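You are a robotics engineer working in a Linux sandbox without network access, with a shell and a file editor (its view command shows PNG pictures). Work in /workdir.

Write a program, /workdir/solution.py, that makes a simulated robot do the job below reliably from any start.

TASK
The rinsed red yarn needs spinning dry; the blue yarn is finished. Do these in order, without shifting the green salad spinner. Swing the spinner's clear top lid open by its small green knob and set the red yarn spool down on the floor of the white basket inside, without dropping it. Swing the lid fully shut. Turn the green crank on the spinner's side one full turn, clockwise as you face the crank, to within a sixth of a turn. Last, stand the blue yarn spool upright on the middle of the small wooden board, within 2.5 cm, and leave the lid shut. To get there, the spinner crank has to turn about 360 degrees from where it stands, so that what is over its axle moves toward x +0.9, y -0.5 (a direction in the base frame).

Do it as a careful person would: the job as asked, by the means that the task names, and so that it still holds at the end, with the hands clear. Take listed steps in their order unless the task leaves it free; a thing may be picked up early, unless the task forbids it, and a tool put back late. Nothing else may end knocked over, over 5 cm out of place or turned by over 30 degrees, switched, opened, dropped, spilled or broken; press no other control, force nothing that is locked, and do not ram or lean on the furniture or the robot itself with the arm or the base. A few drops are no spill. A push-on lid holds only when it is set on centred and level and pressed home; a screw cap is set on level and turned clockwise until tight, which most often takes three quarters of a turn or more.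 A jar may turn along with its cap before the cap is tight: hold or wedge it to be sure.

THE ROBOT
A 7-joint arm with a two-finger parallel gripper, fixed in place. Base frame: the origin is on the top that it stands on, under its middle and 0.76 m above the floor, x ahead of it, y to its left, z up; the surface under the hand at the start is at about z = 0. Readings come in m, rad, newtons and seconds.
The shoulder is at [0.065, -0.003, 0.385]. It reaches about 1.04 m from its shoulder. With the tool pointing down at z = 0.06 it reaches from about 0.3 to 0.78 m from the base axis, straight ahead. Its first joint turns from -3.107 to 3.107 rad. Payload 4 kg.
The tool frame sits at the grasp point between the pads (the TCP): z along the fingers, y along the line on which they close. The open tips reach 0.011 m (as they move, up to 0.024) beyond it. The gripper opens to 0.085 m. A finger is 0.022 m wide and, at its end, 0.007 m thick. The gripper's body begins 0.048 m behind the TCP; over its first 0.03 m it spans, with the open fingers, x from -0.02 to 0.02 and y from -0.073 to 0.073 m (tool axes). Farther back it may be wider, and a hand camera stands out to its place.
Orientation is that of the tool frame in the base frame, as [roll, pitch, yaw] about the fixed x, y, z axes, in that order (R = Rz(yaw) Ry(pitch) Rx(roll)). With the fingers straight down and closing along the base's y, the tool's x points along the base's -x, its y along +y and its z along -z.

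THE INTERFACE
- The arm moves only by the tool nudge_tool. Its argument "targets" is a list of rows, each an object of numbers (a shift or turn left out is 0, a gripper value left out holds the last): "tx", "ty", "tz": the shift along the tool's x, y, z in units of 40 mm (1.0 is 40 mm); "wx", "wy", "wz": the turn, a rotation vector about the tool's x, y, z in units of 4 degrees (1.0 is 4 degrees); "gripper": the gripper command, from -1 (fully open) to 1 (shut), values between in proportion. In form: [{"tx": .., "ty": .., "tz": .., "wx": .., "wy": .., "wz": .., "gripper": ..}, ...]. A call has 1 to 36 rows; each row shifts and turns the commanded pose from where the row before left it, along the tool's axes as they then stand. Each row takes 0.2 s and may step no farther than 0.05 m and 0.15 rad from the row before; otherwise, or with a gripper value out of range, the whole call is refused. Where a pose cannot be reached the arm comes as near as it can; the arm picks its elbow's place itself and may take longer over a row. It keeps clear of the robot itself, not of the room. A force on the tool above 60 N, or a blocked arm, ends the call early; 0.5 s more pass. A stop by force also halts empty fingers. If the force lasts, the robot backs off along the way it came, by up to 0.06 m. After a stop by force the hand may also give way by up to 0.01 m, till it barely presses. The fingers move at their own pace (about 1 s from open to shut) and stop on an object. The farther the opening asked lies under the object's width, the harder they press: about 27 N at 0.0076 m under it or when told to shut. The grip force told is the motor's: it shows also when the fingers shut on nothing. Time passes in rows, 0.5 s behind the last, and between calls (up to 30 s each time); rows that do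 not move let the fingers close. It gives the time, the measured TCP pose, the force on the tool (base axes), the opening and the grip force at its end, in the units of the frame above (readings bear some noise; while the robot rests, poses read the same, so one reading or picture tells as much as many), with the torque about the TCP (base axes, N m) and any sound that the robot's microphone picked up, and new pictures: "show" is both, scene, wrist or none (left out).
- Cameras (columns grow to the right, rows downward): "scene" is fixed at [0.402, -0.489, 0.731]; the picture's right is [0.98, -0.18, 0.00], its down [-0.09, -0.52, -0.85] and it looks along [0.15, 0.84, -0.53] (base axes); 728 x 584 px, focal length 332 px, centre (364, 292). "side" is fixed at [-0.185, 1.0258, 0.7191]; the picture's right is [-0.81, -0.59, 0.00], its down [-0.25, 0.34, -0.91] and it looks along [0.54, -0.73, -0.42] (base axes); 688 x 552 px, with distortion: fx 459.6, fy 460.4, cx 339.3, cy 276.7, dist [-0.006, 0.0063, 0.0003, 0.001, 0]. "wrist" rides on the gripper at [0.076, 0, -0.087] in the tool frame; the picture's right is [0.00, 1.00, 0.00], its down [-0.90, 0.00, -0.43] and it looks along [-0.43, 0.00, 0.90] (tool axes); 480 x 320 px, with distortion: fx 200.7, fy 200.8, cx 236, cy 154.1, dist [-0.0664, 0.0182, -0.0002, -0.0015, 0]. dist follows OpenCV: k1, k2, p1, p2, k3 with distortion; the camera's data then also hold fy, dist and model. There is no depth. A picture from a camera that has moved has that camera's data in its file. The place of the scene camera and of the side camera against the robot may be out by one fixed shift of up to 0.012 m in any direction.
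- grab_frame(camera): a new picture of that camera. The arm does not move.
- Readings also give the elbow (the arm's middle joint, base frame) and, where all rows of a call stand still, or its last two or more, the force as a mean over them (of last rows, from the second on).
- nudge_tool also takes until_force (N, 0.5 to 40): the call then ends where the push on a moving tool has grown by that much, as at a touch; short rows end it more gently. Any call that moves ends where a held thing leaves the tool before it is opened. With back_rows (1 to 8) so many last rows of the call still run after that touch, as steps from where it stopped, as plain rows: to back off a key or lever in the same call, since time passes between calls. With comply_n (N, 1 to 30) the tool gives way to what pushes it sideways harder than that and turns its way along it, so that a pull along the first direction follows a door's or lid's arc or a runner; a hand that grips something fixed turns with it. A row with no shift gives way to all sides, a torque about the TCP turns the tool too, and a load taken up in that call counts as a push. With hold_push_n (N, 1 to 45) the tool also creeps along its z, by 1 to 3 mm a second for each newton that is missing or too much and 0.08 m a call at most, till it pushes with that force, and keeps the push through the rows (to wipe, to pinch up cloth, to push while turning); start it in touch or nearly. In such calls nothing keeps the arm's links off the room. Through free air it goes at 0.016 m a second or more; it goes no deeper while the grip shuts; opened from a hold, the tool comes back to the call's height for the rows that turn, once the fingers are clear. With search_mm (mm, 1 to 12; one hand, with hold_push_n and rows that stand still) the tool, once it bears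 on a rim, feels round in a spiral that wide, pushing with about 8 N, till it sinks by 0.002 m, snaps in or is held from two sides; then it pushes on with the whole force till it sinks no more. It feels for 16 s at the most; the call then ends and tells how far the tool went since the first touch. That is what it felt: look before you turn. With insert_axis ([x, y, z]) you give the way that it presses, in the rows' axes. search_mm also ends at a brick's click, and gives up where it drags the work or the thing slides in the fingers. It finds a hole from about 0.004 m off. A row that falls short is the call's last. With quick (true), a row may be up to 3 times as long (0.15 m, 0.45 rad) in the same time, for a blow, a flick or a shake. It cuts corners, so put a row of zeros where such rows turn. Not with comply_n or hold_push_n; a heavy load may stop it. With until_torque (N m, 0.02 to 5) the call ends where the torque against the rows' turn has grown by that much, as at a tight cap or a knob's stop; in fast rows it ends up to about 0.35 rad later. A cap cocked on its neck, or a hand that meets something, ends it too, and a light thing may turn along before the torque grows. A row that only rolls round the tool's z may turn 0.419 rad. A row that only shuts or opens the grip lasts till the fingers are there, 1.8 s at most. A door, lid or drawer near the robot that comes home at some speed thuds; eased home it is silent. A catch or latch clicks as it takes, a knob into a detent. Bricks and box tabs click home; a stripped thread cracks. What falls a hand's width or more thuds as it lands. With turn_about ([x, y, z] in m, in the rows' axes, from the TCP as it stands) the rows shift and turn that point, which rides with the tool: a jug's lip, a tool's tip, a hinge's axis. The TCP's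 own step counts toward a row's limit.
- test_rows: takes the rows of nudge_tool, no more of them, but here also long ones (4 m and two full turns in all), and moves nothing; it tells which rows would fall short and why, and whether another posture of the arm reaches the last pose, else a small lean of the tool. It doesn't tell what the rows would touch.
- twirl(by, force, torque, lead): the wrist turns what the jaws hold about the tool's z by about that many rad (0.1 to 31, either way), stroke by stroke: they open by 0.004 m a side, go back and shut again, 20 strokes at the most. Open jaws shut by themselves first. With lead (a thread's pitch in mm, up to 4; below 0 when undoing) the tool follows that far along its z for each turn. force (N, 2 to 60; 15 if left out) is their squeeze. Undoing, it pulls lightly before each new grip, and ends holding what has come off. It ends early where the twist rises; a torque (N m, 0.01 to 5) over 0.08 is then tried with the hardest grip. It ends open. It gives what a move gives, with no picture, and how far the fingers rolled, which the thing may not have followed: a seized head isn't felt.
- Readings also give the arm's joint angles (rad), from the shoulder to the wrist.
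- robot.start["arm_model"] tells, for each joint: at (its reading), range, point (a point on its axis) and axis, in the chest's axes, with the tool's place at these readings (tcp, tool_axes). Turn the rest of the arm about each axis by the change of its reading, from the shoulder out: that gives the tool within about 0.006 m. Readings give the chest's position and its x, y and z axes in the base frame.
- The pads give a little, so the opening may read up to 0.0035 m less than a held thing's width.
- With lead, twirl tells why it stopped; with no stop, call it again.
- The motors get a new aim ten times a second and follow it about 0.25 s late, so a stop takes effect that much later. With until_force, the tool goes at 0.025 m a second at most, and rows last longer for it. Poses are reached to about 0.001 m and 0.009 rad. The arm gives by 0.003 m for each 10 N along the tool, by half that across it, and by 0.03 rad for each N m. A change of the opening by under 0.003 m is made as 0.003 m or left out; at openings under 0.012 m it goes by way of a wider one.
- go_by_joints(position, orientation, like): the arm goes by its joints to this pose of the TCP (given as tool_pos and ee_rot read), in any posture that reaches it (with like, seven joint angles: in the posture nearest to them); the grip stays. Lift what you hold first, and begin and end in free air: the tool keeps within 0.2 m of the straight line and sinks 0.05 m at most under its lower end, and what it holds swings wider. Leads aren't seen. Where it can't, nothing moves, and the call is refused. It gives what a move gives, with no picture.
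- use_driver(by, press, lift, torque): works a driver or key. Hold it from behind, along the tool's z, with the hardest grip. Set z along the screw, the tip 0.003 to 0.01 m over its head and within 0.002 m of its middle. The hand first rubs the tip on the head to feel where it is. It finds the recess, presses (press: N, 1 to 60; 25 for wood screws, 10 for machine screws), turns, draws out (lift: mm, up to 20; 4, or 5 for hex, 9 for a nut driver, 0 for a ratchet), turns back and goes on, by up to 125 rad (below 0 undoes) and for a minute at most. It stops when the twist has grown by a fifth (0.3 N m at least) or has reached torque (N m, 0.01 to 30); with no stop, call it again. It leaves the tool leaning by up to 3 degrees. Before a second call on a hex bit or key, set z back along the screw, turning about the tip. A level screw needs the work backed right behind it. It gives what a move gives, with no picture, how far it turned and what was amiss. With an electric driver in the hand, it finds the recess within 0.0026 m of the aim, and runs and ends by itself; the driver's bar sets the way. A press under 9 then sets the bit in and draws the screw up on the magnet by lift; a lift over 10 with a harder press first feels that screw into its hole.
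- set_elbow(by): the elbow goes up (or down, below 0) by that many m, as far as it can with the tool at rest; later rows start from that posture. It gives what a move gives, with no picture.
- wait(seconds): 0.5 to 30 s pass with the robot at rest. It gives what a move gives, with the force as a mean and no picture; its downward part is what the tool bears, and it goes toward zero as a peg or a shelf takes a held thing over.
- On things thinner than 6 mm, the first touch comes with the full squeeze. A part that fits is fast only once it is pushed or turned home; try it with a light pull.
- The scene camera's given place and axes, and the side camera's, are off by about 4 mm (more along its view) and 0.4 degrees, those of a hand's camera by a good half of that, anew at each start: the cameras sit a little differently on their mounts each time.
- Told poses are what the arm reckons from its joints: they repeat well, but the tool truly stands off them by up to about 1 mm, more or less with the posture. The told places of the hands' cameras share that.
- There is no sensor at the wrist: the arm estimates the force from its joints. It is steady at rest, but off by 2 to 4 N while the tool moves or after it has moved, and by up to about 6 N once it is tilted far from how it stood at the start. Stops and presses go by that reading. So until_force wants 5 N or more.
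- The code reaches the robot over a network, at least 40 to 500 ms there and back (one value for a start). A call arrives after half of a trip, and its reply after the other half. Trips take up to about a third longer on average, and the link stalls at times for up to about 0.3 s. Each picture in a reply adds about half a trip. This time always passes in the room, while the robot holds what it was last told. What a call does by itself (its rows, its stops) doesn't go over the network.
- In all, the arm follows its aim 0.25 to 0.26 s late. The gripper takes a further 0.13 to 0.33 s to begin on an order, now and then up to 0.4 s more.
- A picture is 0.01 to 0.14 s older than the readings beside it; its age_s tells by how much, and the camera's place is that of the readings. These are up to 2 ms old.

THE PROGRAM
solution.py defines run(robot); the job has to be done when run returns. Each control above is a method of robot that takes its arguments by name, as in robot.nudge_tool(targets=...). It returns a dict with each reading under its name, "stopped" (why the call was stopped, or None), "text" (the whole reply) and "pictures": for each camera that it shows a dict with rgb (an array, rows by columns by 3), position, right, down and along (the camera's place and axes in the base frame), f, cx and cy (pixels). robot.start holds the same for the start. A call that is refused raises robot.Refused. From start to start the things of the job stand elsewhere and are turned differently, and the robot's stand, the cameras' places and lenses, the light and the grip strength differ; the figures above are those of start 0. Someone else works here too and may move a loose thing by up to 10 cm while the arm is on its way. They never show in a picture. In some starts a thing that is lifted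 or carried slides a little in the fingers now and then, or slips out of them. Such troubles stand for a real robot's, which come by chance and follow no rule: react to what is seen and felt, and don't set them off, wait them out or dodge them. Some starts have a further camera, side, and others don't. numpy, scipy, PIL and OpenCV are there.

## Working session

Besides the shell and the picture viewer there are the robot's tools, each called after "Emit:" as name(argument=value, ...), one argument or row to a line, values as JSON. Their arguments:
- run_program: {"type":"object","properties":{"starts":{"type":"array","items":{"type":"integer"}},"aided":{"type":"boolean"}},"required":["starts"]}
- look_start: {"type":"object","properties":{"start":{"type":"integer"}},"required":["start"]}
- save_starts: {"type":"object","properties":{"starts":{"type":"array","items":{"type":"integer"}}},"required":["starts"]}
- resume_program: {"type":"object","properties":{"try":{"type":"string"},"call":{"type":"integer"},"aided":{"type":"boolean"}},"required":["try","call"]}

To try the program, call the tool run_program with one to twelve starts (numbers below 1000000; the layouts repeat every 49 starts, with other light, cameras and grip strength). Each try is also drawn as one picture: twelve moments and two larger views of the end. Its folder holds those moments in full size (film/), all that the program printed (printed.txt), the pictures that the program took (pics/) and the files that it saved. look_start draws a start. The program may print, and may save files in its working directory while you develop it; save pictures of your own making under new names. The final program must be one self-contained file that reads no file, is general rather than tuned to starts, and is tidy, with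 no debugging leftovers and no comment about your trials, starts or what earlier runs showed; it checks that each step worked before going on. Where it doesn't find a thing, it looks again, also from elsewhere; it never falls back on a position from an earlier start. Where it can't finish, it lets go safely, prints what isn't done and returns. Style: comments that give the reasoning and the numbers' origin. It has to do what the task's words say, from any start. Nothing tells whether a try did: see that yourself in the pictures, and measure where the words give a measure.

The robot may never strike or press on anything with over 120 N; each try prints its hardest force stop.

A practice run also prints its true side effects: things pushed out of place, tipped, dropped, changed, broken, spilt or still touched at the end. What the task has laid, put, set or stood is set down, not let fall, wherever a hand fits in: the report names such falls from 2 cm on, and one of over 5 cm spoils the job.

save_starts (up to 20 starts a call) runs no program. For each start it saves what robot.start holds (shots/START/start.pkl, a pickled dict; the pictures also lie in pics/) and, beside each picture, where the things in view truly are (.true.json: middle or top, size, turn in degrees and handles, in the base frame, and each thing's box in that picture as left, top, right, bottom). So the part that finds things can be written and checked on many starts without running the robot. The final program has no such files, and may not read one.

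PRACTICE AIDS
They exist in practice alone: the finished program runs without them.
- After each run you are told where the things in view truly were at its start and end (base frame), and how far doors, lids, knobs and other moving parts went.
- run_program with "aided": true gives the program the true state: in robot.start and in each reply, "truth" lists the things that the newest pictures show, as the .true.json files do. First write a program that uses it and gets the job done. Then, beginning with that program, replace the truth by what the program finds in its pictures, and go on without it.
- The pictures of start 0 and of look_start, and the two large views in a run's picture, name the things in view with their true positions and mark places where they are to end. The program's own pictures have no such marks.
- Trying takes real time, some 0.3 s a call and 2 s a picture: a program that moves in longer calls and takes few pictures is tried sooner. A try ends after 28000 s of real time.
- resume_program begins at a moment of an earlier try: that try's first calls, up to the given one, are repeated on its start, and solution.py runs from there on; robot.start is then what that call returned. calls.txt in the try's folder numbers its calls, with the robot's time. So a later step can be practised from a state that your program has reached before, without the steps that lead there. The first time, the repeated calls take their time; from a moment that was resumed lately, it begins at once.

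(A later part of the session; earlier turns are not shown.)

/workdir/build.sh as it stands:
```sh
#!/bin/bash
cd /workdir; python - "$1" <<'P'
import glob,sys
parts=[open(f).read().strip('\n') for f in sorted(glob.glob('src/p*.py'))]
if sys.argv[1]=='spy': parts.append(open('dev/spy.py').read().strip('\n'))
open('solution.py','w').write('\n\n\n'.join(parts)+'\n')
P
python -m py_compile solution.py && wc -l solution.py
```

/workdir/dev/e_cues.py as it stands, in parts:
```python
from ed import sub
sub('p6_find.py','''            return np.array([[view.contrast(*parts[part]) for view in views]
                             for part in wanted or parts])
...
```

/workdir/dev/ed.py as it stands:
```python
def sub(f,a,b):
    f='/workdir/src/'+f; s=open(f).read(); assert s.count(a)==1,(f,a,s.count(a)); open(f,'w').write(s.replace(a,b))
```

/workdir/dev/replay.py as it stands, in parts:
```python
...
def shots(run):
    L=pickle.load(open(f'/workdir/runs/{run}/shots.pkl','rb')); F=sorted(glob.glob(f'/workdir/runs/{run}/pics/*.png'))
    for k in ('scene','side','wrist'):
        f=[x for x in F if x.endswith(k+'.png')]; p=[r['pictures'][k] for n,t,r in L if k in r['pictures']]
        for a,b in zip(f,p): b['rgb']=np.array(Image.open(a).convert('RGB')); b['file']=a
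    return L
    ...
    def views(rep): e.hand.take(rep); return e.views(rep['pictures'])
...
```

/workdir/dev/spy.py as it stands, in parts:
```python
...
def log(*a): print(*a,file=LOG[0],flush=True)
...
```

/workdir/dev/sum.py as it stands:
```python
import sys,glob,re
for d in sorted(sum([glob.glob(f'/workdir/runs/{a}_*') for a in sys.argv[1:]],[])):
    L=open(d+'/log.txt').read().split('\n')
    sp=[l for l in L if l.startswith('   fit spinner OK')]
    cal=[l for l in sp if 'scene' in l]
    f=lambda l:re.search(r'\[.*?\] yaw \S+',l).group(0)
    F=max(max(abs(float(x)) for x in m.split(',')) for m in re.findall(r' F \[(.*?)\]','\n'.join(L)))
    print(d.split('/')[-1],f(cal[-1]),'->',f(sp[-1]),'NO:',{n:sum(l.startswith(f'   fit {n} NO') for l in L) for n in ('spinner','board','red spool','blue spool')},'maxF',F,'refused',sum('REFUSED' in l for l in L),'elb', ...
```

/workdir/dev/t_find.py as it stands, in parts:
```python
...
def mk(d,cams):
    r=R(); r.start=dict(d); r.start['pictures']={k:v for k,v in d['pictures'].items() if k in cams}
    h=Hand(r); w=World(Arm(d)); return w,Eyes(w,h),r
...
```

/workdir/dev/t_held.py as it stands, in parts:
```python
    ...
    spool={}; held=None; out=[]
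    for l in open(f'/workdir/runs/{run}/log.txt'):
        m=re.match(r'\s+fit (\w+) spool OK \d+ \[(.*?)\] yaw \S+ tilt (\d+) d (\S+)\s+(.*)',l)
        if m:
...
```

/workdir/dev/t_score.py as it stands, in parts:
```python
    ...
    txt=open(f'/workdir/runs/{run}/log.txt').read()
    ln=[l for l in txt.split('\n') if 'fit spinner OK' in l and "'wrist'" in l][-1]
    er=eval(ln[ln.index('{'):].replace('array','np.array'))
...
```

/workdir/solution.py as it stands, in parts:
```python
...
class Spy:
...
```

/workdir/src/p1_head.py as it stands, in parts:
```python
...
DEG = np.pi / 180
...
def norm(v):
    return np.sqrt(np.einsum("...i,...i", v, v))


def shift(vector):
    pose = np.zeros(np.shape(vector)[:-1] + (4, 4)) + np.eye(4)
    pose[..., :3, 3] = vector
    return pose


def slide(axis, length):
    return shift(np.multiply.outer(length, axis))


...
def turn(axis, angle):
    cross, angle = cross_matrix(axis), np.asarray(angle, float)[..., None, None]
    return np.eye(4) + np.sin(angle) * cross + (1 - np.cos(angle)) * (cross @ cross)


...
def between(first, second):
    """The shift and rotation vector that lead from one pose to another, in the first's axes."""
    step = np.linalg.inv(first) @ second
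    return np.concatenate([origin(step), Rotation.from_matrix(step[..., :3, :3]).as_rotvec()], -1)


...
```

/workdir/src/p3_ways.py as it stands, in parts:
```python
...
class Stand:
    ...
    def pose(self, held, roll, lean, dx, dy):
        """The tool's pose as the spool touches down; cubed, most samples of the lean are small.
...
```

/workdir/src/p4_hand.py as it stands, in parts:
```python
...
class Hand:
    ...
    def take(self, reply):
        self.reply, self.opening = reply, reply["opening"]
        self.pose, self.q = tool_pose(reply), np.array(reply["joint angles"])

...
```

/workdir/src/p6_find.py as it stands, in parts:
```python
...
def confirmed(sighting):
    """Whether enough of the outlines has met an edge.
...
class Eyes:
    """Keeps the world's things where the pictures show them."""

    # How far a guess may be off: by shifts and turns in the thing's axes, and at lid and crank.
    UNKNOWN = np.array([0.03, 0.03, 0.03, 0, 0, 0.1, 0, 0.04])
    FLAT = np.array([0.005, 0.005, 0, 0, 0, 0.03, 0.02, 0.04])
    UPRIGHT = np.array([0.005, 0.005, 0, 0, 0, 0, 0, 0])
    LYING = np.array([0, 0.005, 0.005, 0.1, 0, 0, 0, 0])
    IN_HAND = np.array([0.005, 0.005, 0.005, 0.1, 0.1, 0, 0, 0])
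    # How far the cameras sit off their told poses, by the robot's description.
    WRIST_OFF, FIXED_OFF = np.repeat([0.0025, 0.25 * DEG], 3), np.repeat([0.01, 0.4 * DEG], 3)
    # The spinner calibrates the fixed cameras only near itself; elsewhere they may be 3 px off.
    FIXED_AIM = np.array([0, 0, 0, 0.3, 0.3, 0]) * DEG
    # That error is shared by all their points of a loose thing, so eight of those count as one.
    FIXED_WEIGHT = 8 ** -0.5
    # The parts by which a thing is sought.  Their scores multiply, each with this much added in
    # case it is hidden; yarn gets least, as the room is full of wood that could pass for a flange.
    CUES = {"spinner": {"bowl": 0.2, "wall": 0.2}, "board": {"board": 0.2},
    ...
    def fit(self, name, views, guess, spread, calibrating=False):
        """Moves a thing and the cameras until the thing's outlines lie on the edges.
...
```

```bash
cd /workdir/dev && cat > t_held2.py <<'E'
from replay import *
import re
SP={'now':[.005,.005,.005,.1,.1],'y.1':[.005,.005,.005,0,.1],'y.05':[.005,.005,.005,0,.05],'y.03':[.005,.005,.005,0,.03]}
rows=[]
for run in sys.argv[1:]:
    L=shots(run); txt=open(f'/workdir/runs/{run}/log.txt').read().split('\n')
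    ln=[l for l in txt if 'fit spinner OK' in l and "'wrist'" in l][-1]; er=eval(ln[ln.index('{'):].replace('array','np.array'))
    w,e,r=mk(L[0][2],list(er)); e.errors={k:er[k]*np.r_[[.001]*3,[DEG]*3] for k in e.errors}; arm=w.arm
    spool={}; held=None
    for l in txt:
        m=re.match(r'\s+fit spinner OK \d+ \[(.*?)\] yaw (\S+) .* lid (\S+) crank (\S+)',l)
        if m: w.things['spinner']=shift(np.array(m[1].split(),float))@turn(Z,float(m[2])*DEG); w.lid=float(m[3])*DEG; w.crank=float(m[4])*DEG
        m=re.match(r'\s+fit (\w+) spool OK \d+ \[(.*?)\] yaw \S+ tilt (\d+) d (\S+)\s+(.*)',l)
        if m:
            if held is not None and m[1]==name:
                reps=[rep for k,t,rep in L if n<k<=n+len(er)]; pics={c:p for rep in reps for c,p in rep['pictures'].items()}
                e.hand.take(reps[-1]); V=e.views(pics); T=e.hand.pose@held; o=[]
                for cams in (V,[v for v in V if v.camera=='wrist']):
                  row=[]
                  for k,sp in SP.items():
                    for G in (T,T@turn(Y,.3),T@turn(Y,-.3),T@slide(Z,.012)):
                        s=e.fit(name+' spool',cams,(G,w.lid,w.crank),np.r_[sp,0,0,0]); b=between(T,s.pose)
                        row.append((norm(b[:3])*1000,norm(b[3:5])/DEG,confirmed(s)))
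                  o.append(row)
                rows.append(o)
            else: spool[m[1]]=np.array(m[2].split(),float)
            continue
        m=re.match(r'(\d+) (\S+) .* op (\S+) (\S+) q (\[.*?\])',l)
        if m:
            n=int(m[1]); q=np.array(eval(m[5])); op=float(m[3])
            if 'pick' in m[2] and .05<op<.065 and held is None:
                name='red' if 'red' in m[2] else 'blue'; P=arm.pose(q)
                held=np.linalg.inv(P)@shift(spool[name])@turn(Z,np.arctan2(-P[0,1],P[1,1]))
            if 'release' in m[2]: held=None
R=np.array(rows,float).reshape(len(rows),2,len(SP),4,3)
for c in (0,1):
  for i,k in enumerate(SP):
    print(('all','wrist')[c],k,' | '.join('mm %.1f/%.1f deg %.1f/%.1f ok %d'%(R[:,c,i,g,0].mean(),R[:,c,i,g,0].max(),R[:,c,i,g,1].mean(),R[:,c,i,g,1].max(),R[:,c,i,g,2].sum()) for g in range(4)))
print(len(rows))
E
OMP_NUM_THREADS=1 timeout 570 python t_held2.py $(ls -d ../runs/037_start* ../runs/035_start* | xargs -n1 basename)
```

```text
all now mm 2.7/9.2 deg 2.0/13.6 ok 47 | mm 4.6/12.5 deg 7.3/25.1 ok 37 | mm 4.9/13.0 deg 7.1/23.0 ok 41 | mm 5.8/15.9 deg 4.4/20.9 ok 38
all y.1 mm 2.5/7.9 deg 1.1/10.6 ok 47 | mm 4.5/13.3 deg 6.3/26.1 ok 35 | mm 5.2/12.4 deg 7.4/24.0 ok 33 | mm 4.7/12.7 deg 2.3/11.3 ok 42
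all y.05 mm 2.6/8.4 deg 0.8/5.1 ok 47 | mm 5.8/19.8 deg 8.3/26.1 ok 32 | mm 6.0/12.2 deg 9.5/20.0 ok 31 | mm 5.1/15.1 deg 1.5/6.8 ok 38
all y.03 mm 2.4/5.4 deg 0.5/1.9 ok 48 | mm 9.0/20.9 deg 12.4/22.2 ok 17 | mm 7.5/13.1 deg 13.0/18.3 ok 22 | mm 4.9/15.1 deg 1.1/6.3 ok 38
wrist now mm 3.1/9.3 deg 3.0/13.6 ok 46 | mm 5.7/15.3 deg 8.4/25.2 ok 35 | mm 5.4/16.3 deg 8.2/25.7 ok 36 | mm 5.7/14.1 deg 5.3/16.7 ok 40
wrist y.1 mm 2.6/7.8 deg 1.4/9.8 ok 45 | mm 4.9/12.9 deg 6.8/26.1 ok 34 | mm 5.5/14.8 deg 9.0/25.5 ok 32 | mm 5.0/17.9 deg 2.3/10.3 ok 34
wrist y.05 mm 2.6/8.4 deg 0.9/5.0 ok 46 | mm 7.0/20.0 deg 9.6/26.1 ok 28 | mm 6.5/17.0 deg 10.9/24.0 ok 32 | mm 5.2/19.2 deg 1.5/7.3 ok 34
wrist y.03 mm 2.5/5.4 deg 0.6/2.1 ok 47 | mm 10.3/22.8 deg 13.4/22.2 ok 15 | mm 7.7/13.3 deg 13.6/18.9 ok 21 | mm 5.4/19.1 deg 1.1/6.4 ok 32
48
```

```bash
cd /workdir/dev && cat > e_hand.py <<'E'
from ed import sub
sub('p6_find.py','''    IN_HAND = np.array([0.005, 0.005, 0.005, 0.1, 0.1, 0, 0, 0])
''','''    IN_HAND = np.array([0.005, 0.005, 0.005, 0, 0.05, 0, 0, 0])     # it pivots only between the pads
''')
sub('p6_find.py','''0, 0, 0])     # it pivots only between the pads''','''0, 0, 0])     # pads let it pivot one way only''')
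E
PYTHONPATH=. python e_hand.py; cd .. ; cat > noside.sh <<'E'
#!/bin/bash
./build.sh spy
cat >> solution.py <<'P'
_spy_init=Spy.__init__
def _two(s,robot):
    _spy_init(s,robot); s.start={**s.start,'pictures':{k:v for k,v in s.start['pictures'].items() if k!='side'}}
Spy.__init__=_two
P
E
chmod +x noside.sh; ./noside.sh; tail -5 solution.py; python -c "
for s in (20121,20135): print(s,s%49)
print([30037+k for k in (1,3,4,5,7,10,13,14,18,20)], 30037%49)"; for d in runs/037_start*; do echo -n "$(( ${d##*start} % 49 )) "; done
```

```text
1543 solution.py
        pickle.dump(robot.shots,open('shots.pkl','wb')); log('cpu',time.process_time()-t0)
_spy_init=Spy.__init__
def _two(s,robot):
    _spy_init(s,robot); s.start={**s.start,'pictures':{k:v for k,v in s.start['pictures'].items() if k!='side'}}
Spy.__init__=_two
20121 31
20135 45
[30038, 30040, 30041, 30042, 30044, 30047, 30050, 30051, 30055, 30057] 0
6 8 12 23 27 31 32 38 39 44 45 46 
```

Emit:
run_program(
  starts=[20121,20135,30038,30040,30041,30042,30044,30047,30050,30051,30055,30057],
)

```text
start 20121: the program ran to its end; ended at 495 s after 215 calls; force stops 0; side effects: none; picture: runs/038_start20121/film.png
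truly, at the start (base frame, m): spinner lid middle [0.332, 0.345, 0.246], turned to -0.0 degrees (shut 0.0, open 95.0); yarn spool middle [0.151, 0.637, 0.045], turned -81.0 degrees; spinner crank middle [0.473, 0.241, 0.045], turned to -0.0 degrees (shut 0.0, open 360.0); yarn spool middle [0.445, 0.708, 0.045], turned -5.0 degrees; breakfast board middle [0.186, 0.826, 0.006], turned -6.0 degrees
truly, at the end (base frame, m): spinner lid middle [0.331, 0.342, 0.246], turned to -0.0 degrees (shut 0.0, open 95.0); yarn spool middle [0.334, 0.345, 0.164], turned -174.0 degrees; spinner crank middle [0.474, 0.242, 0.045], turned to 357.1 degrees (shut 0.0, open 360.0); yarn spool middle [0.187, 0.83, 0.057], turned 52.0 degrees; breakfast board middle [0.186, 0.826, 0.006], turned -6.0 degrees; spinner basket middle [0.333, 0.344, 0.146], turned to 2142.4 degrees (shut 0.0, open 360.0); salad spinner middle [0.337, 0.345, 0.125], turned -37.0 degrees
truly, parts that move: spinner lid turns from 0 (shut) to 95 (open) degrees: -0 at the start, -0 to 91.9 on the way, -0 at the end; spinner crank turns from 0 (shut) to 360 (open) degrees: -0 at the start, -0 to 357.1 on the way, 357.1 at the end; spinner basket turns from 0 (shut) to 360 (open) degrees: -0 at the start, -0 to -0 on the way, -0 at the end; spinner basket turns from 0 (shut) to 360 (open) degrees: -0 at the start, -0 to 2142.4 on the way, 2142.4 at the end; spinner basket turns from 0 (shut) to 360 (open) degrees: 0 at the start, 0 to 0.5 on the way, 0.5 at the end; spinner basket turns from 0 (shut) to 360 (open) degrees: 0.5 at the start, 0.5 to 0.5 on the way, 0.5 at the end; spinner basket turns from 0 (shut) to 360 (open) degrees: 0.5 at the start, 0.5 to 344.2 on the way, 342.5 at the end; spinner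 basket turns from 0 (shut) to 360 (open) degrees: 668.1 at the start, 668.1 to 1056 on the way, 1055.6 at the end
All done.

start 20135: the program ran to its end; ended at 475 s after 186 calls; force stops 0; side effects: none; picture: runs/038_start20135/film.png
truly, at the start (base frame, m): spinner lid middle [0.566, 0.364, 0.546], turned to -0.0 degrees (shut 0.0, open 95.0); yarn spool middle [0.868, 0.249, 0.345], turned -105.0 degrees; spinner basket top [0.569, 0.363, 0.419], turned -112.0 degrees; spinner crank middle [0.504, 0.201, 0.345], turned to -0.0 degrees (shut 0.0, open 360.0); yarn spool middle [0.53, 0.077, 0.345], turned 97.0 degrees; breakfast board middle [0.929, -0.055, 0.306], turned -29.0 degrees
truly, at the end (base frame, m): spinner lid middle [0.568, 0.365, 0.546], turned to -0.0 degrees (shut 0.0, open 95.0); yarn spool middle [0.577, 0.377, 0.464], turned -75.0 degrees; spinner crank middle [0.505, 0.202, 0.345], turned to 360.5 degrees (shut 0.0, open 360.0); yarn spool middle [0.93, -0.054, 0.357], turned 11.0 degrees; breakfast board middle [0.929, -0.055, 0.306], turned -29.0 degrees
truly, parts that move: spinner lid turns from 0 (shut) to 95 (open) degrees: -0 at the start, -0 to 92.4 on the way, -0 at the end; spinner crank turns from 0 (shut) to 360 (open) degrees: -0 at the start, -0 to 360.5 on the way, 360.5 at the end; spinner basket turns from 0 (shut) to 360 (open) degrees: -0 at the start, -0 to -0 on the way, -0 at the end; spinner basket turns from 0 (shut) to 360 (open) degrees: -0 at the start, -0 to 2162.7 on the way, 2162.7 at the end; spinner basket turns from 0 (shut) to 360 (open) degrees: -0 at the start, -0 to -0 on the way, -0 at the end; spinner basket turns from 0 (shut) to 360 (open) degrees: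 335.9 at the start, 335.9 to 1763.9 on the way, 1763.9 at the end; spinner basket turns from 0 (shut) to 360 (open) degrees: 1417.6 at the start, 1417.6 to 1440.1 on the way, 1440.1 at the end; spinner basket turns from 0 (shut) to 360 (open) degrees: 1785.6 at the start, 1785.5 to 1785.6 on the way, 1785.5 at the end
All done.

start 30038: the program ran to its end; ended at 438 s after 199 calls; force stops 0; side effects: none; picture: runs/038_start30038/film.png
truly, at the start (base frame, m): spinner lid middle [0.352, 0.38, 0.246], turned to -0.0 degrees (shut 0.0, open 95.0); yarn spool middle [0.616, 0.24, 0.045], turned -138.0 degrees; spinner basket top [0.353, 0.377, 0.119], turned -161.0 degrees; spinner crank middle [0.188, 0.32, 0.045], turned to -0.0 degrees (shut 0.0, open 360.0); yarn spool middle [0.389, -0.023, 0.045], turned -66.0 degrees; breakfast board middle [0.808, -0.026, 0.006], turned 69.0 degrees
truly, at the end (base frame, m): spinner lid middle [0.353, 0.377, 0.246], turned to -0.0 degrees (shut 0.0, open 95.0); yarn spool middle [0.355, 0.377, 0.164], turned -15.0 degrees; spinner basket top [0.354, 0.374, 0.119], turned -147.0 degrees; spinner crank middle [0.188, 0.319, 0.045], turned to 362.4 degrees (shut 0.0, open 360.0); yarn spool middle [0.808, -0.025, 0.057], turned 158.0 degrees; breakfast board middle [0.808, -0.026, 0.006], turned 69.0 degrees
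truly, parts that move: spinner lid turns from 0 (shut) to 95 (open) degrees: -0 at the start, -0 to 92.5 on the way, -0 at the end; spinner crank turns from 0 (shut) to 360 (open) degrees: -0 at the start, -0.2 to 362.4 on the way, 362.4 at the end; spinner basket turns from 0 (shut) to 360 (open) degrees: -0 at the start, -0 to -0 on the way, 0 at the end; spinner basket turns from 0 (shut) to 360 (open) degrees: 0 at the start, -1.1 to 0 on the way, -1.1 at the end; spinner basket turns from 0 (shut) to 360 (open) degrees: -1.1 at the start, -1.1 to 322.3 on the way, 322.2 at the end; spinner basket turns from 0 (shut) to 360 (open) degrees: 642.8 at the start, 642.8 to 667.4 on the way, 666.5 at the end; spinner basket turns from 0 (shut) to 360 (open) degrees: 957.5 at the start, 957.5 to 1612.4 on the way, 1612.4 at the end; spinner basket turns from 0 (shut) to 360 (open) degrees: 1959.2 at the start, 1959.2 to 1959.2 on the way, 1959.2 at the end
All done.

start 30040: the program ran to its end; ended at 434 s after 193 calls; force stops 0; side effects: none; picture: runs/038_start30040/film.png
truly, at the start (base frame, m): spinner lid middle [0.354, -0.113, 0.246], turned to -0.0 degrees (shut 0.0, open 95.0); yarn spool middle [0.505, 0.184, 0.045], turned 156.0 degrees; spinner basket top [0.351, -0.112, 0.119], turned 84.0 degrees; spinner crank middle [0.369, 0.061, 0.045], turned to -0.0 degrees (shut 0.0, open 360.0); yarn spool middle [0.692, 0.109, 0.045], turned 75.0 degrees; breakfast board middle [0.66, 0.44, 0.006], turned 89.0 degrees
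truly, at the end (base frame, m): spinner lid middle [0.356, -0.112, 0.246], turned to -0.0 degrees (shut 0.0, open 95.0); yarn spool middle [0.353, -0.113, 0.164], turned 94.0 degrees; spinner crank middle [0.371, 0.061, 0.045], turned to 358.7 degrees (shut 0.0, open 360.0); yarn spool middle [0.662, 0.441, 0.057], turned 64.0 degrees; breakfast board middle [0.66, 0.44, 0.006], turned 89.0 degrees
truly, parts that move: spinner lid turns from 0 (shut) to 95 (open) degrees: -0 at the start, -0 to 92.3 on the way, -0 at the end; spinner crank turns from 0 (shut) to 360 (open) degrees: -0 at the start, -0.4 to 358.7 on the way, 358.7 at the end; spinner basket turns from 0 (shut) to 360 (open) degrees: -0 at the start, -0 to -0 on the way, 0 at the end; spinner basket turns from 0 (shut) to 360 (open) degrees: 0 at the start, 0 to 0 on the way, 0 at the end; spinner basket turns from 0 (shut) to 360 (open) degrees: 0 at the start, -2.6 to 2152.2 on the way, 2152.2 at the end; spinner basket turns from 0 (shut) to 360 (open) degrees: 0 at the start, 0 to 1784.7 on the way, 1784.7 at the end; spinner basket turns from 0 (shut) to 360 (open) degrees: 2127.5 at the start, 2127.5 to 2127.5 on the way, 2127.5 at the end; spinner basket turns from 0 (shut) to 360 (open) degrees: 2150.8 at the start, 2150.8 to 2152.2 on the way, 2152.2 at the end
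All done.

start 30041: the program ran to its end; ended at 391 s after 182 calls; force stops 0; side effects: none; picture: runs/038_start30041/film.png
truly, at the start (base frame, m): spinner lid middle [0.585, 0.172, 0.246], turned to -0.0 degrees (shut 0.0, open 95.0); yarn spool middle [0.786, 0.107, 0.045], turned 45.0 degrees; spinner crank middle [0.462, 0.295, 0.045], turned to -0.0 degrees (shut 0.0, open 360.0); yarn spool middle [0.657, -0.217, 0.045], turned -121.0 degrees; breakfast board middle [0.886, 0.039, 0.006], turned 123.0 degrees
truly, at the end (base frame, m): spinner lid middle [0.587, 0.173, 0.246], turned to -0.0 degrees (shut 0.0, open 95.0); yarn spool middle [0.596, 0.152, 0.164], turned -99.0 degrees; spinner crank middle [0.466, 0.297, 0.045], turned to 363.7 degrees (shut 0.0, open 360.0); yarn spool middle [0.886, 0.037, 0.057], turned -17.0 degrees; breakfast board middle [0.886, 0.039, 0.006], turned 123.0 degrees; spinner basket middle [0.585, 0.171, 0.146], turned to 2182.4 degrees (shut 0.0, open 360.0); salad spinner middle [0.582, 0.171, 0.125], turned 134.0 degrees
truly, parts that move: spinner lid turns from 0 (shut) to 95 (open) degrees: -0 at the start, -0 to 91.8 on the way, -0 at the end; spinner crank turns from 0 (shut) to 360 (open) degrees: -0 at the start, -0.2 to 363.8 on the way, 363.7 at the end; spinner basket turns from 0 (shut) to 360 (open) degrees: -0 at the start, -0 to -0 on the way, -0 at the end; spinner basket turns from 0 (shut) to 360 (open) degrees: -0 at the start, -1.1 to 2182.4 on the way, 2182.4 at the end; spinner basket turns from 0 (shut) to 360 (open) degrees: 0 at the start, 0 to 1448.3 on the way, 1448.3 at the end; spinner basket turns from 0 (shut) to 360 (open) degrees: -0 at the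 start, -0 to 0.3 on the way, 0.3 at the end; spinner basket turns from 0 (shut) to 360 (open) degrees: 1448 at the start, 1448 to 1448 on the way, 1448 at the end; spinner basket turns from 0 (shut) to 360 (open) degrees: 1789.1 at the start, 1789.1 to 2182.5 on the way, 2182.4 at the end
All done.

start 30042: the program ran to its end; ended at 406 s after 198 calls; force stops 0; side effects: none; picture: runs/038_start30042/film.png
truly, at the start (base frame, m): spinner lid middle [0.493, 0.268, 0.246], turned to -0.0 degrees (shut 0.0, open 95.0); yarn spool middle [0.745, 0.134, 0.045], turned -81.0 degrees; spinner basket top [0.494, 0.265, 0.119], turned -161.0 degrees; spinner crank middle [0.329, 0.209, 0.045], turned to -0.0 degrees (shut 0.0, open 360.0); yarn spool middle [0.515, -0.119, 0.045], turned -141.0 degrees; breakfast board middle [0.824, -0.101, 0.006], turned -28.0 degrees
truly, at the end (base frame, m): spinner lid middle [0.493, 0.265, 0.246], turned to -0.0 degrees (shut 0.0, open 95.0); yarn spool middle [0.496, 0.254, 0.164], turned 125.0 degrees; spinner basket top [0.494, 0.262, 0.119], turned -159.0 degrees; spinner crank middle [0.328, 0.207, 0.045], turned to 360.3 degrees (shut 0.0, open 360.0); yarn spool middle [0.825, -0.1, 0.057], turned -31.0 degrees; breakfast board middle [0.824, -0.101, 0.006], turned -28.0 degrees
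truly, parts that move: spinner lid turns from 0 (shut) to 95 (open) degrees: -0 at the start, -0 to 92.8 on the way, -0 at the end; spinner crank turns from 0 (shut) to 360 (open) degrees: -0 at the start, -0 to 360.3 on the way, 360.3 at the end; spinner basket turns from 0 (shut) to 360 (open) degrees: -0 at the start, -0 to -0 on the way, 0 at the end; spinner basket turns from 0 (shut) to 360 (open) degrees: -0 at the start, -0 to 0.6 on the way, 0.6 at the end; spinner basket turns from 0 (shut) to 360 (open) degrees: 0.6 at the start, 0.6 to 367.2 on the way, 361.3 at the end; spinner basket turns from 0 (shut) to 360 (open) degrees: 680.7 at the start, 680.7 to 702.9 on the way, 701.5 at the end; spinner basket turns from 0 (shut) to 360 (open) degrees: 1044.7 at the start, 1044.7 to 2161.9 on the way, 2161.9 at the end; spinner basket turns from 0 (shut) to 360 (open) degrees: 1067.4 at the start, 1067.4 to 1461.9 on the way, 1461.9 at the end
All done.

start 30044: the program ran to its end; ended at 372 s after 184 calls; force stops 0; side effects: none; picture: runs/038_start30044/film.png
truly, at the start (base frame, m): spinner lid middle [0.443, 0.219, 0.246], turned to -0.0 degrees (shut 0.0, open 95.0); yarn spool middle [0.656, 0.099, 0.045], turned -69.0 degrees; spinner basket top [0.442, 0.221, 0.119], turned 31.0 degrees; spinner crank middle [0.591, 0.312, 0.045], turned to -0.0 degrees (shut 0.0, open 360.0); yarn spool middle [0.464, -0.181, 0.045], turned 124.0 degrees; breakfast board middle [0.735, -0.109, 0.006], turned -29.0 degrees
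truly, at the end (base frame, m): spinner lid middle [0.444, 0.217, 0.246], turned to -0.0 degrees (shut 0.0, open 95.0); yarn spool middle [0.445, 0.219, 0.164], turned -80.0 degrees; spinner basket top [0.443, 0.219, 0.119], turned 43.0 degrees; spinner crank middle [0.593, 0.307, 0.045], turned to 362.0 degrees (shut 0.0, open 360.0); yarn spool middle [0.733, -0.109, 0.057], turned 50.0 degrees; breakfast board middle [0.735, -0.109, 0.006], turned -29.0 degrees
truly, parts that move: spinner lid turns from 0 (shut) to 95 (open) degrees: -0 at the start, -0 to 91.6 on the way, -0 at the end; spinner crank turns from 0 (shut) to 360 (open) degrees: -0 at the start, -0 to 362 on the way, 362 at the end; spinner basket turns from 0 (shut) to 360 (open) degrees: -0 at the start, -0 to 3.6 on the way, 3.6 at the end; spinner basket turns from 0 (shut) to 360 (open) degrees: 0 at the start, 0 to 0.1 on the way, 0.1 at the end; spinner basket turns from 0 (shut) to 360 (open) degrees: 344.5 at the start, 344.5 to 1434.1 on the way, 1434.1 at the end; spinner basket turns from 0 (shut) to 360 (open) degrees: 678.5 at the start, 678.5 to 1059.4 on the way, 1058.5 at the end; spinner basket turns from 0 (shut) to 360 (open) degrees: 1786.5 at the start, 1786.5 to 1818.4 on the way, 1818.4 at the end; spinner basket turns from 0 (shut) to 360 (open) degrees: 2151.2 at the start, 2151.2 to 2171.9 on the way, 2171.9 at the end
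All done.

start 30047: the program ran to its end; ended at 419 s after 193 calls; force stops 0; side effects: none; picture: runs/038_start30047/film.png
truly, at the start (base frame, m): spinner lid middle [0.61, -0.051, 0.246], turned to -0.0 degrees (shut 0.0, open 95.0); yarn spool middle [0.697, -0.315, 0.045], turned -85.0 degrees; spinner basket top [0.611, -0.048, 0.119], turned -24.0 degrees; spinner crank middle [0.771, -0.118, 0.045], turned to -0.0 degrees (shut 0.0, open 360.0); yarn spool middle [0.371, -0.372, 0.045], turned -53.0 degrees; breakfast board middle [0.591, -0.518, 0.006], turned -94.0 degrees
truly, at the end (base frame, m): spinner lid middle [0.607, -0.053, 0.246], turned to -0.0 degrees (shut 0.0, open 95.0); yarn spool middle [0.608, -0.05, 0.164], turned -3.0 degrees; spinner crank middle [0.768, -0.121, 0.045], turned to 358.2 degrees (shut 0.0, open 360.0); yarn spool middle [0.591, -0.518, 0.057], turned -170.0 degrees; breakfast board middle [0.591, -0.518, 0.006], turned -93.0 degrees
truly, parts that move: spinner lid turns from 0 (shut) to 95 (open) degrees: -0 at the start, -0 to 91.8 on the way, -0 at the end; spinner crank turns from 0 (shut) to 360 (open) degrees: -0 at the start, -0.1 to 358.2 on the way, 358.2 at the end; spinner basket turns from 0 (shut) to 360 (open) degrees: -0 at the start, -0 to -0 on the way, -0 at the end; spinner basket turns from 0 (shut) to 360 (open) degrees: -0 at the start, -0 to -0 on the way, -0 at the end; spinner basket turns from 0 (shut) to 360 (open) degrees: -0 at the start, -0.5 to -0 on the way, -0.3 at the end; spinner basket turns from 0 (shut) to 360 (open) degrees: -0.3 at the start, -0.3 to -0.3 on the way, -0.3 at the end; spinner basket turns from 0 (shut) to 360 (open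) degrees: -0.3 at the start, -0.3 to -0.3 on the way, -0.3 at the end; spinner basket turns from 0 (shut) to 360 (open) degrees: -0.3 at the start, -0.5 to 2149.2 on the way, 2149.2 at the end
All done.

start 30050: the program ran to its end; ended at 455 s after 202 calls; force stops 0; side effects: none; picture: runs/038_start30050/film.png
truly, at the start (base frame, m): spinner lid middle [0.672, 0.175, 0.246], turned to -0.0 degrees (shut 0.0, open 95.0); yarn spool middle [0.612, -0.082, 0.045], turned 161.0 degrees; spinner basket top [0.67, 0.174, 0.119], turned 131.0 degrees; spinner crank middle [0.555, 0.305, 0.045], turned to -0.0 degrees (shut 0.0, open 360.0); yarn spool middle [0.392, 0.067, 0.045], turned 48.0 degrees; breakfast board middle [0.364, -0.407, 0.006], turned -43.0 degrees
truly, at the end (base frame, m): spinner lid middle [0.677, 0.179, 0.246], turned to -0.0 degrees (shut 0.0, open 95.0); yarn spool middle [0.672, 0.177, 0.164], turned 53.0 degrees; spinner crank middle [0.563, 0.311, 0.045], turned to 361.9 degrees (shut 0.0, open 360.0); yarn spool middle [0.366, -0.408, 0.057], turned 98.0 degrees; breakfast board middle [0.364, -0.407, 0.006], turned -43.0 degrees
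truly, parts that move: spinner lid turns from 0 (shut) to 95 (open) degrees: -0 at the start, -0 to 92.1 on the way, -0 at the end; spinner crank turns from 0 (shut) to 360 (open) degrees: -0 at the start, -1.1 to 361.9 on the way, 361.9 at the end; spinner basket turns from 0 (shut) to 360 (open) degrees: -0 at the start, -0 to -0 on the way, -0 at the end; spinner basket turns from 0 (shut) to 360 (open) degrees: -0 at the start, -1.2 to 2171.1 on the way, 2171.1 at the end; spinner basket turns from 0 (shut) to 360 (open) degrees: -0 at the start, -0 to -0 on the way, -0 at the end; spinner basket turns from 0 (shut) to 360 (open) degrees: -1.2 at the start, -6.6 to -1.2 on the way, -6.6 at the end
All done.

start 30051: the program ran to its end; ended at 436 s after 196 calls; force stops 0; side effects: none; picture: runs/038_start30051/film.png
truly, at the start (base frame, m): spinner lid middle [0.732, 0.342, 0.246], turned to -0.0 degrees (shut 0.0, open 95.0); yarn spool middle [0.604, 0.023, 0.045], turned -147.0 degrees; spinner basket top [0.733, 0.339, 0.119], turned -153.0 degrees; spinner crank middle [0.577, 0.261, 0.045], turned to -0.0 degrees (shut 0.0, open 360.0); yarn spool middle [0.351, 0.222, 0.045], turned 163.0 degrees; breakfast board middle [0.374, -0.133, 0.006], turned 30.0 degrees
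truly, at the end (base frame, m): spinner lid middle [0.731, 0.343, 0.246], turned to -0.0 degrees (shut 0.0, open 95.0); yarn spool middle [0.729, 0.341, 0.164], turned 169.0 degrees; spinner crank middle [0.576, 0.263, 0.045], turned to 362.2 degrees (shut 0.0, open 360.0); yarn spool middle [0.377, -0.134, 0.057], turned 145.0 degrees; breakfast board middle [0.374, -0.133, 0.006], turned 30.0 degrees
truly, parts that move: spinner lid turns from 0 (shut) to 95 (open) degrees: -0 at the start, -0 to 92.7 on the way, -0 at the end; spinner crank turns from 0 (shut) to 360 (open) degrees: -0 at the start, -0 to 362.2 on the way, 362.2 at the end; spinner basket turns from 0 (shut) to 360 (open) degrees: -0 at the start, -0.2 to -0 on the way, -0.2 at the end; spinner basket turns from 0 (shut) to 360 (open) degrees: -0 at the start, -0.2 to 2173.2 on the way, 2173.2 at the end; spinner basket turns from 0 (shut) to 360 (open) degrees: 362.9 at the start, 362.9 to 1808.1 on the way, 1808.1 at the end; spinner basket turns from 0 (shut) to 360 (open) degrees: 700.7 at the start, 700.7 to 1781.5 on the way, 1781.5 at the end; spinner basket turns from 0 (shut) to 360 (open) degrees: 723.6 at the start, 723.6 to 723.6 on the way, 723.6 at the end; spinner basket turns from 0 (shut) to 360 (open) degrees: 1435.4 at the start, 1434.7 to 1435.4 on the way, 1434.7 at the end
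All done.

start 30055: the program ran to its end; ended at 393 s after 187 calls; force stops 0; side effects: none; picture: runs/038_start30055/film.png
truly, at the start (base frame, m): spinner lid middle [0.533, 0.086, 0.246], turned to -0.0 degrees (shut 0.0, open 95.0); yarn spool middle [0.721, -0.028, 0.045], turned 45.0 degrees; spinner crank middle [0.607, 0.244, 0.045], turned to -0.0 degrees (shut 0.0, open 360.0); yarn spool middle [0.525, -0.33, 0.045], turned 26.0 degrees; breakfast board middle [0.885, -0.004, 0.006], turned 37.0 degrees
truly, at the end (base frame, m): spinner lid middle [0.53, 0.087, 0.246], turned to -0.0 degrees (shut 0.0, open 95.0); yarn spool middle [0.529, 0.086, 0.164], turned 103.0 degrees; spinner crank middle [0.604, 0.245, 0.045], turned to 360.4 degrees (shut 0.0, open 360.0); yarn spool middle [0.885, -0.005, 0.057], turned -8.0 degrees; breakfast board middle [0.885, -0.004, 0.006], turned 37.0 degrees; spinner basket middle [0.528, 0.088, 0.146], turned to 2162.2 degrees (shut 0.0, open 360.0); salad spinner middle [0.527, 0.091, 0.125], turned 64.0 degrees
truly, parts that move: spinner lid turns from 0 (shut) to 95 (open) degrees: -0 at the start, -0 to 92.7 on the way, -0 at the end; spinner crank turns from 0 (shut) to 360 (open) degrees: -0 at the start, -0.2 to 360.4 on the way, 360.4 at the end; spinner basket turns from 0 (shut) to 360 (open) degrees: -0 at the start, -0 to -0 on the way, -0 at the end; spinner basket turns from 0 (shut) to 360 (open) degrees: -0 at the start, -1.2 to 2162.2 on the way, 2162.2 at the end; spinner basket turns from 0 (shut) to 360 (open) degrees: 0 at the start, 0 to 1.2 on the way, 1.2 at the end; spinner basket turns from 0 (shut) to 360 (open) degrees: 1.2 at the start,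 1.2 to 1.2 on the way, 1.2 at the end; spinner basket turns from 0 (shut) to 360 (open) degrees: 703.9 at the start, 703.8 to 703.9 on the way, 703.8 at the end; spinner basket turns from 0 (shut) to 360 (open) degrees: 2162.2 at the start, 2162.2 to 2162.2 on the way, 2162.2 at the end
All done.

start 30057: the program ran to its end; ended at 369 s after 173 calls; force stops 0; side effects: none; picture: runs/038_start30057/film.png
truly, at the start (base frame, m): spinner lid middle [0.48, 0.06, 0.246], turned to -0.0 degrees (shut 0.0, open 95.0); yarn spool middle [0.747, -0.08, 0.045], turned 58.0 degrees; spinner basket top [0.477, 0.061, 0.119], turned 56.0 degrees; spinner crank middle [0.575, 0.206, 0.045], turned to -0.0 degrees (shut 0.0, open 360.0); yarn spool middle [0.686, -0.168, 0.045], turned 60.0 degrees; breakfast board middle [0.888, 0.013, 0.006], turned 106.0 degrees
truly, at the end (base frame, m): spinner lid middle [0.479, 0.061, 0.246], turned to -0.0 degrees (shut 0.0, open 95.0); yarn spool middle [0.478, 0.061, 0.164], turned 130.0 degrees; spinner crank middle [0.575, 0.206, 0.045], turned to 358.1 degrees (shut 0.0, open 360.0); yarn spool middle [0.887, 0.011, 0.057], turned 19.0 degrees; breakfast board middle [0.888, 0.013, 0.006], turned 106.0 degrees; spinner basket middle [0.476, 0.062, 0.146], turned to 2148.8 degrees (shut 0.0, open 360.0); salad spinner middle [0.476, 0.066, 0.125], turned 55.0 degrees
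truly, parts that move: spinner lid turns from 0 (shut) to 95 (open) degrees: -0 at the start, -0 to 92.4 on the way, -0 at the end; spinner crank turns from 0 (shut) to 360 (open) degrees: -0 at the start, -0 to 358.1 on the way, 358.1 at the end; spinner basket turns from 0 (shut) to 360 (open) degrees: -0 at the start, -0 to -0 on the way, -0 at the end; spinner basket turns from 0 (shut) to 360 (open) degrees: 0 at the start, -0.1 to 0 on the way, -0.1 at the end; spinner basket turns from 0 (shut) to 360 (open) degrees: -0.1 at the start, -0.1 to 2148.8 on the way, 2148.8 at the end; spinner basket turns from 0 (shut) to 360 (open) degrees: -0.1 at the start, -0.1 to 709 on the way, 709 at the end; spinner basket turns from 0 (shut) to 360 (open) degrees: 357.7 at the start, 354.5 to 2148.8 on the way, 2148.8 at the end; spinner basket turns from 0 (shut) to 360 (open) degrees: 1044.2 at the start, 1044.2 to 1072 on the way, 1072 at the end
All done.
```

```bash
cd /workdir && python dev/sum.py 038 | cut -c1-260; cd dev; python t_held.py $(ls -d ../runs/038_start* | xargs -n1 basename) | sed 's/\[[^]]*\]//g'; grep "fit spinner" ../runs/038_start30050/log.txt | cut -c1-150
```

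```text
038_start20121 [ 0.3331  0.345  -0.0004] yaw -37.2 -> [ 0.3321  0.3423 -0.0004] yaw -36.8 NO: {'spinner': 0, 'board': 10, 'red spool': 1, 'blue spool': 8} maxF 7.3 refused 1 elb 0.110 lookouts 9 cpu 64.9
038_start20135 [0.5701 0.365  0.2988] yaw -111.9 -> [0.5715 0.3662 0.2988] yaw -112.0 NO: {'spinner': 0, 'board': 0, 'red spool': 0, 'blue spool': 0} maxF 11.9 refused 1 elb 0.036 lookouts 0 cpu 70.2
038_start30038 [ 0.3544  0.3765 -0.0009] yaw -160.9 -> [ 0.3557  0.3734 -0.0009] yaw -161.2 NO: {'spinner': 0, 'board': 0, 'red spool': 0, 'blue spool': 0} maxF 7.5 refused 0 elb 0.013 lookouts 0 cpu 49.3
038_start30040 [ 0.3517 -0.1124 -0.0003] yaw 84.3 -> [ 0.3536 -0.1125 -0.0003] yaw 83.8 NO: {'spinner': 9, 'board': 0, 'red spool': 3, 'blue spool': 6} maxF 7.7 refused 0 elb 0.013 lookouts 0 cpu 74.9
038_start30041 [ 0.5852  0.1692 -0.0011] yaw 134.0 -> [ 0.5867  0.169  -0.0011] yaw 134.6 NO: {'spinner': 0, 'board': 3, 'red spool': 0, 'blue spool': 0} maxF 7.3 refused 0 elb 0.008 lookouts 0 cpu 47.0
038_start30042 [ 0.4946  0.264  -0.0013] yaw -161.2 -> [ 0.4942  0.2613 -0.0013] yaw -161.1 NO: {'spinner': 0, 'board': 0, 'red spool': 0, 'blue spool': 0} maxF 6.9 refused 0 elb 0.016 lookouts 0 cpu 46.1
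038_start30044 [ 0.443   0.2192 -0.001 ] yaw 31.4 -> [ 0.4434  0.218  -0.001 ] yaw 31.0 NO: {'spinner': 0, 'board': 0, 'red spool': 0, 'blue spool': 3} maxF 7.8 refused 0 elb 0.013 lookouts 0 cpu 49.0
038_start30047 [ 0.6114 -0.0478 -0.0003] yaw -23.4 -> [ 0.6083 -0.051  -0.0003] yaw -24.3 NO: {'spinner': 0, 'board': 0, 'red spool': 0, 'blue spool': 0} maxF 5.1 refused 0 elb 0.008 lookouts 0 cpu 47.1
038_start30050 [ 0.6689  0.1731 -0.    ] yaw 130.9 -> [ 0.6742  0.1769 -0.    ] yaw 129.6 NO: {'spinner': 0, 'board': 3, 'red spool': 0, 'blue spool': 0} maxF 7.0 refused 2 elb 0.020 lookouts 0 cpu 50.4
038_start30051 [ 0.731   0.3404 -0.0007] yaw -153.6 -> [ 0.7311  0.3414 -0.0007] yaw -153.5 NO: {'spinner': 0, 'board': 0, 'red spool': 0, 'blue spool': 0} maxF 5.5 refused 1 elb 0.036 lookouts 0 cpu 47.1
038_start30055 [ 0.5302  0.0851 -0.0012] yaw 64.0 -> [ 0.5273  0.0847 -0.0012] yaw 64.1 NO: {'spinner': 4, 'board': 1, 'red spool': 0, 'blue spool': 9} maxF 6.8 refused 0 elb 0.016 lookouts 0 cpu 53.0
038_start30057 [ 0.4774  0.0616 -0.0002] yaw 55.9 -> [ 0.4762  0.0623 -0.0002] yaw 55.1 NO: {'spinner': 0, 'board': 3, 'red spool': 0, 'blue spool': 7} maxF 9.6 refused 0 elb 0.014 lookouts 0 cpu 48.9
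038_start20121 red kin 0 fit 0 d2.2  | REL red kin 0 | blue kin 0 fit 3 d2.0  | REL blue kin 3
038_start20135 red kin 8 fit 9 d3.1  | REL red kin 8 | blue kin 0 fit 1 d1.3  | REL blue kin 1
038_start30038 red kin 0 fit 1 d3.1  | REL red kin 1 | blue kin 1 fit 5 d5.0  | REL blue kin 5
038_start30040 red kin 0 fit 0 d3.7  | REL red kin 0 | blue kin 0 fit 1 d2.0  | REL blue kin 1
038_start30041 red kin 3 fit 5 d3.3  | REL red kin 1 | blue kin 1 fit 3 d1.6  | REL blue kin 3
038_start30042 red kin 0 fit 2 d3.0  | REL red kin 2 | blue kin 0 fit 0 d1.5  | REL blue kin 0
038_start30044 red kin 0 fit 0 d3.4  | REL red kin 0 | blue kin 1 fit 1 d4.4  | REL blue kin 1
038_start30047 red kin 0 fit 0 d3.1  | REL red kin 0 | blue kin 1 fit 1 d2.0  | REL blue kin 1
038_start30050 red kin 0 fit 1 d3.4  | REL red kin 1 | blue kin 0 fit 0 d2.3  | REL blue kin 0
038_start30051 red kin 0 fit 1 d3.2  | REL red kin 1 | blue kin 1 fit 0 d2.0  | REL blue kin 0
038_start30055 red kin 0 fit 1 d2.9  | REL red kin 1 | blue kin 0 fit 1 d2.0  | REL blue kin 1
038_start30057 red kin 0 fit 0 d1.3  | REL red kin 0 | blue kin 0 fit 1 d1.1  | REL blue kin 0
   fit spinner OK 2 [0.6695 0.1721 0.0014] yaw 130.8 tilt 0 d 15.1 lid 0.0 crank -1.0 bo 52/53 hi 37/39 ge 17/23 kn 24/24 ha 41/41 {'scene': array([ 7
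   fit spinner OK 4 [0.6733 0.1719 0.0015] yaw 130.8 tilt 0 d 3.7 lid 0.0 crank -0.8 bo 89/91 hi 96/98 ge 23/31 kn 59/59 ha 68/68 {'scene': array([ 7.
   fit spinner OK 6 [ 0.6695  0.1729 -0.0004] yaw 131.3 tilt 0 d 4.3 lid 0.0 crank -0.9 bo 129/134 hi 153/157 ge 29/41 kn 93/93 ha 95/95 {'scene': arr
   fit spinner OK 8 [ 0.669   0.173  -0.0001] yaw 130.9 tilt 0 d 0.5 lid 0.0 crank 0.1 bo 186/196 hi 229/233 ge 60/80 kn 122/122 ha 150/153 {'scene': 
   fit spinner OK 10 [ 0.6689  0.1731 -0.    ] yaw 130.9 tilt 0 d 0.2 lid 0.0 crank -0.4 bo 228/237 hi 263/267 ge 78/119 kn 148/148 ha 208/214 {'scene
   fit spinner OK 2 [ 0.6694  0.1727 -0.    ] yaw 129.9 tilt 0 d 0.7 lid 0.1 crank -3.4 bo 37/38 hi 22/22 ge 6/8 kn 51/52 ha 27/27 
   fit spinner OK 2 [ 0.6686  0.1739 -0.    ] yaw 131.1 tilt 0 d 1.4 lid 92.1 crank 2.4 bo 36/38 hi 21/21 ge 6/9 kn 52/54 ha 27/27 
   fit spinner OK 2 [ 0.6698  0.1731 -0.    ] yaw 130.5 tilt 0 d 1.4 lid 92.6 crank 0.4 bo 76/77 hi 80/83 ge 10/31 kn 11/13 ha 40/40 
   fit spinner OK 2 [ 0.6679  0.1738 -0.    ] yaw 129.6 tilt 0 d 2.0 lid 92.5 crank -1.2 bo 42/43 hi 20/20 ge 6/9 kn 11/13 ha 27/27 
   fit spinner OK 2 [ 0.6687  0.1738 -0.    ] yaw 130.2 tilt 0 d 0.8 lid 92.6 crank -0.1 bo 36/37 hi 75/79 ge 6/9 kn 11/13 ha 27/27 
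   fit spinner OK 2 [ 0.6682  0.1736 -0.    ] yaw 130.4 tilt 0 d 0.5 lid 92.5 crank 0.7 bo 36/38 hi 92/101 ge 6/9 kn 11/13 ha 27/27 
   fit spinner OK 2 [ 0.6685  0.174  -0.    ] yaw 131.2 tilt 0 d 0.4 lid 92.1 crank 2.5 bo 36/38 hi 21/21 ge 6/9 kn 52/54 ha 27/27 
   fit spinner OK 2 [ 0.6692  0.177  -0.    ] yaw 131.1 tilt 0 d 3.1 lid 0.1 crank -3.2 bo 37/38 hi 22/22 ge 6/9 kn 52/53 ha 27/27 
   fit spinner OK 2 [ 0.6693  0.1767 -0.    ] yaw 131.7 tilt 0 d 0.3 lid 0.1 crank -4.1 bo 36/49 hi 21/21 ge 9/25 kn 0/0 ha 48/50 
   fit spinner OK 2 [ 0.6679  0.1769 -0.    ] yaw 133.0 tilt 0 d 1.4 lid 0.1 crank 56.0 bo 49/69 hi 21/21 ge 2/13 kn 0/0 ha 20/20 
   fit spinner OK 2 [ 0.6661  0.1784 -0.    ] yaw 133.3 tilt 0 d 2.4 lid 0.1 crank 114.9 bo 71/82 hi 0/7 ge 4/9 kn 0/0 ha 19/19 
   fit spinner OK 2 [ 0.6678  0.1746 -0.    ] yaw 134.8 tilt 0 d 4.2 lid -0.2 crank 168.1 bo 55/83 hi 6/12 ge 0/0 kn 8/8 ha 25/32 
   fit spinner OK 2 [ 0.6676  0.1751 -0.    ] yaw 135.7 tilt 0 d 0.6 lid -0.6 crank 165.0 bo 59/87 hi 8/19 ge 0/0 kn 5/5 ha 27/31 
   fit spinner OK 2 [ 0.6683  0.172  -0.    ] yaw 133.8 tilt 0 d 3.2 lid 0.1 crank 226.8 bo 69/97 hi 9/16 ge 0/0 kn 0/0 ha 32/32 
   fit spinner OK 2 [ 0.6728  0.1745 -0.    ] yaw 131.9 tilt 0 d 5.2 lid 0.1 crank 288.3 bo 23/32 hi 37/46 ge 0/0 kn 12/12 ha 60/60 
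   fit spinner OK 2 [ 0.6746  0.1766 -0.    ] yaw 129.6 tilt 0 d 2.7 lid 0.1 crank 350.5 bo 40/43 hi 0/0 ge 0/0 kn 0/0 ha 70/70 
   fit spinner OK 2 [ 0.6751  0.1769 -0.    ] yaw 129.8 tilt 0 d 0.6 lid 0.1 crank 361.1 bo 30/34 hi 0/0 ge 0/0 kn 0/0 ha 65/65 
   fit spinner OK 2 [ 0.6742  0.1769 -0.    ] yaw 129.6 tilt 0 d 0.9 lid 0.2 crank 360.7 bo 35/37 hi 22/22 ge 6/9 kn 12/12 ha 27/27 
   fit spinner OK 2 [ 0.6743  0.1769 -0.    ] yaw 129.6 tilt 0 d 0.1 lid 0.1 crank 360.6 bo 37/40 hi 22/22 ge 6/9 kn 12/12 ha 27/27 
   fit spinner OK 2 [ 0.6743  0.1769 -0.    ] yaw 129.7 tilt 0 d 0.0 lid 0.1 crank 360.7 bo 35/37 hi 22/22 ge 6/9 kn 12/12 ha 27/27 
   fit spinner OK 2 [ 0.6742  0.1768 -0.    ] yaw 129.6 tilt 0 d 0.1 lid 0.2 crank 360.7 bo 35/37 hi 22/22 ge 6/9 kn 12/12 ha 27/27 
   fit spinner OK 2 [ 0.6742  0.1769 -0.    ] yaw 129.6 tilt 0 d 0.1 lid 0.2 crank 360.6 bo 35/37 hi 22/22 ge 6/9 kn 12/12 ha 27/27 
```

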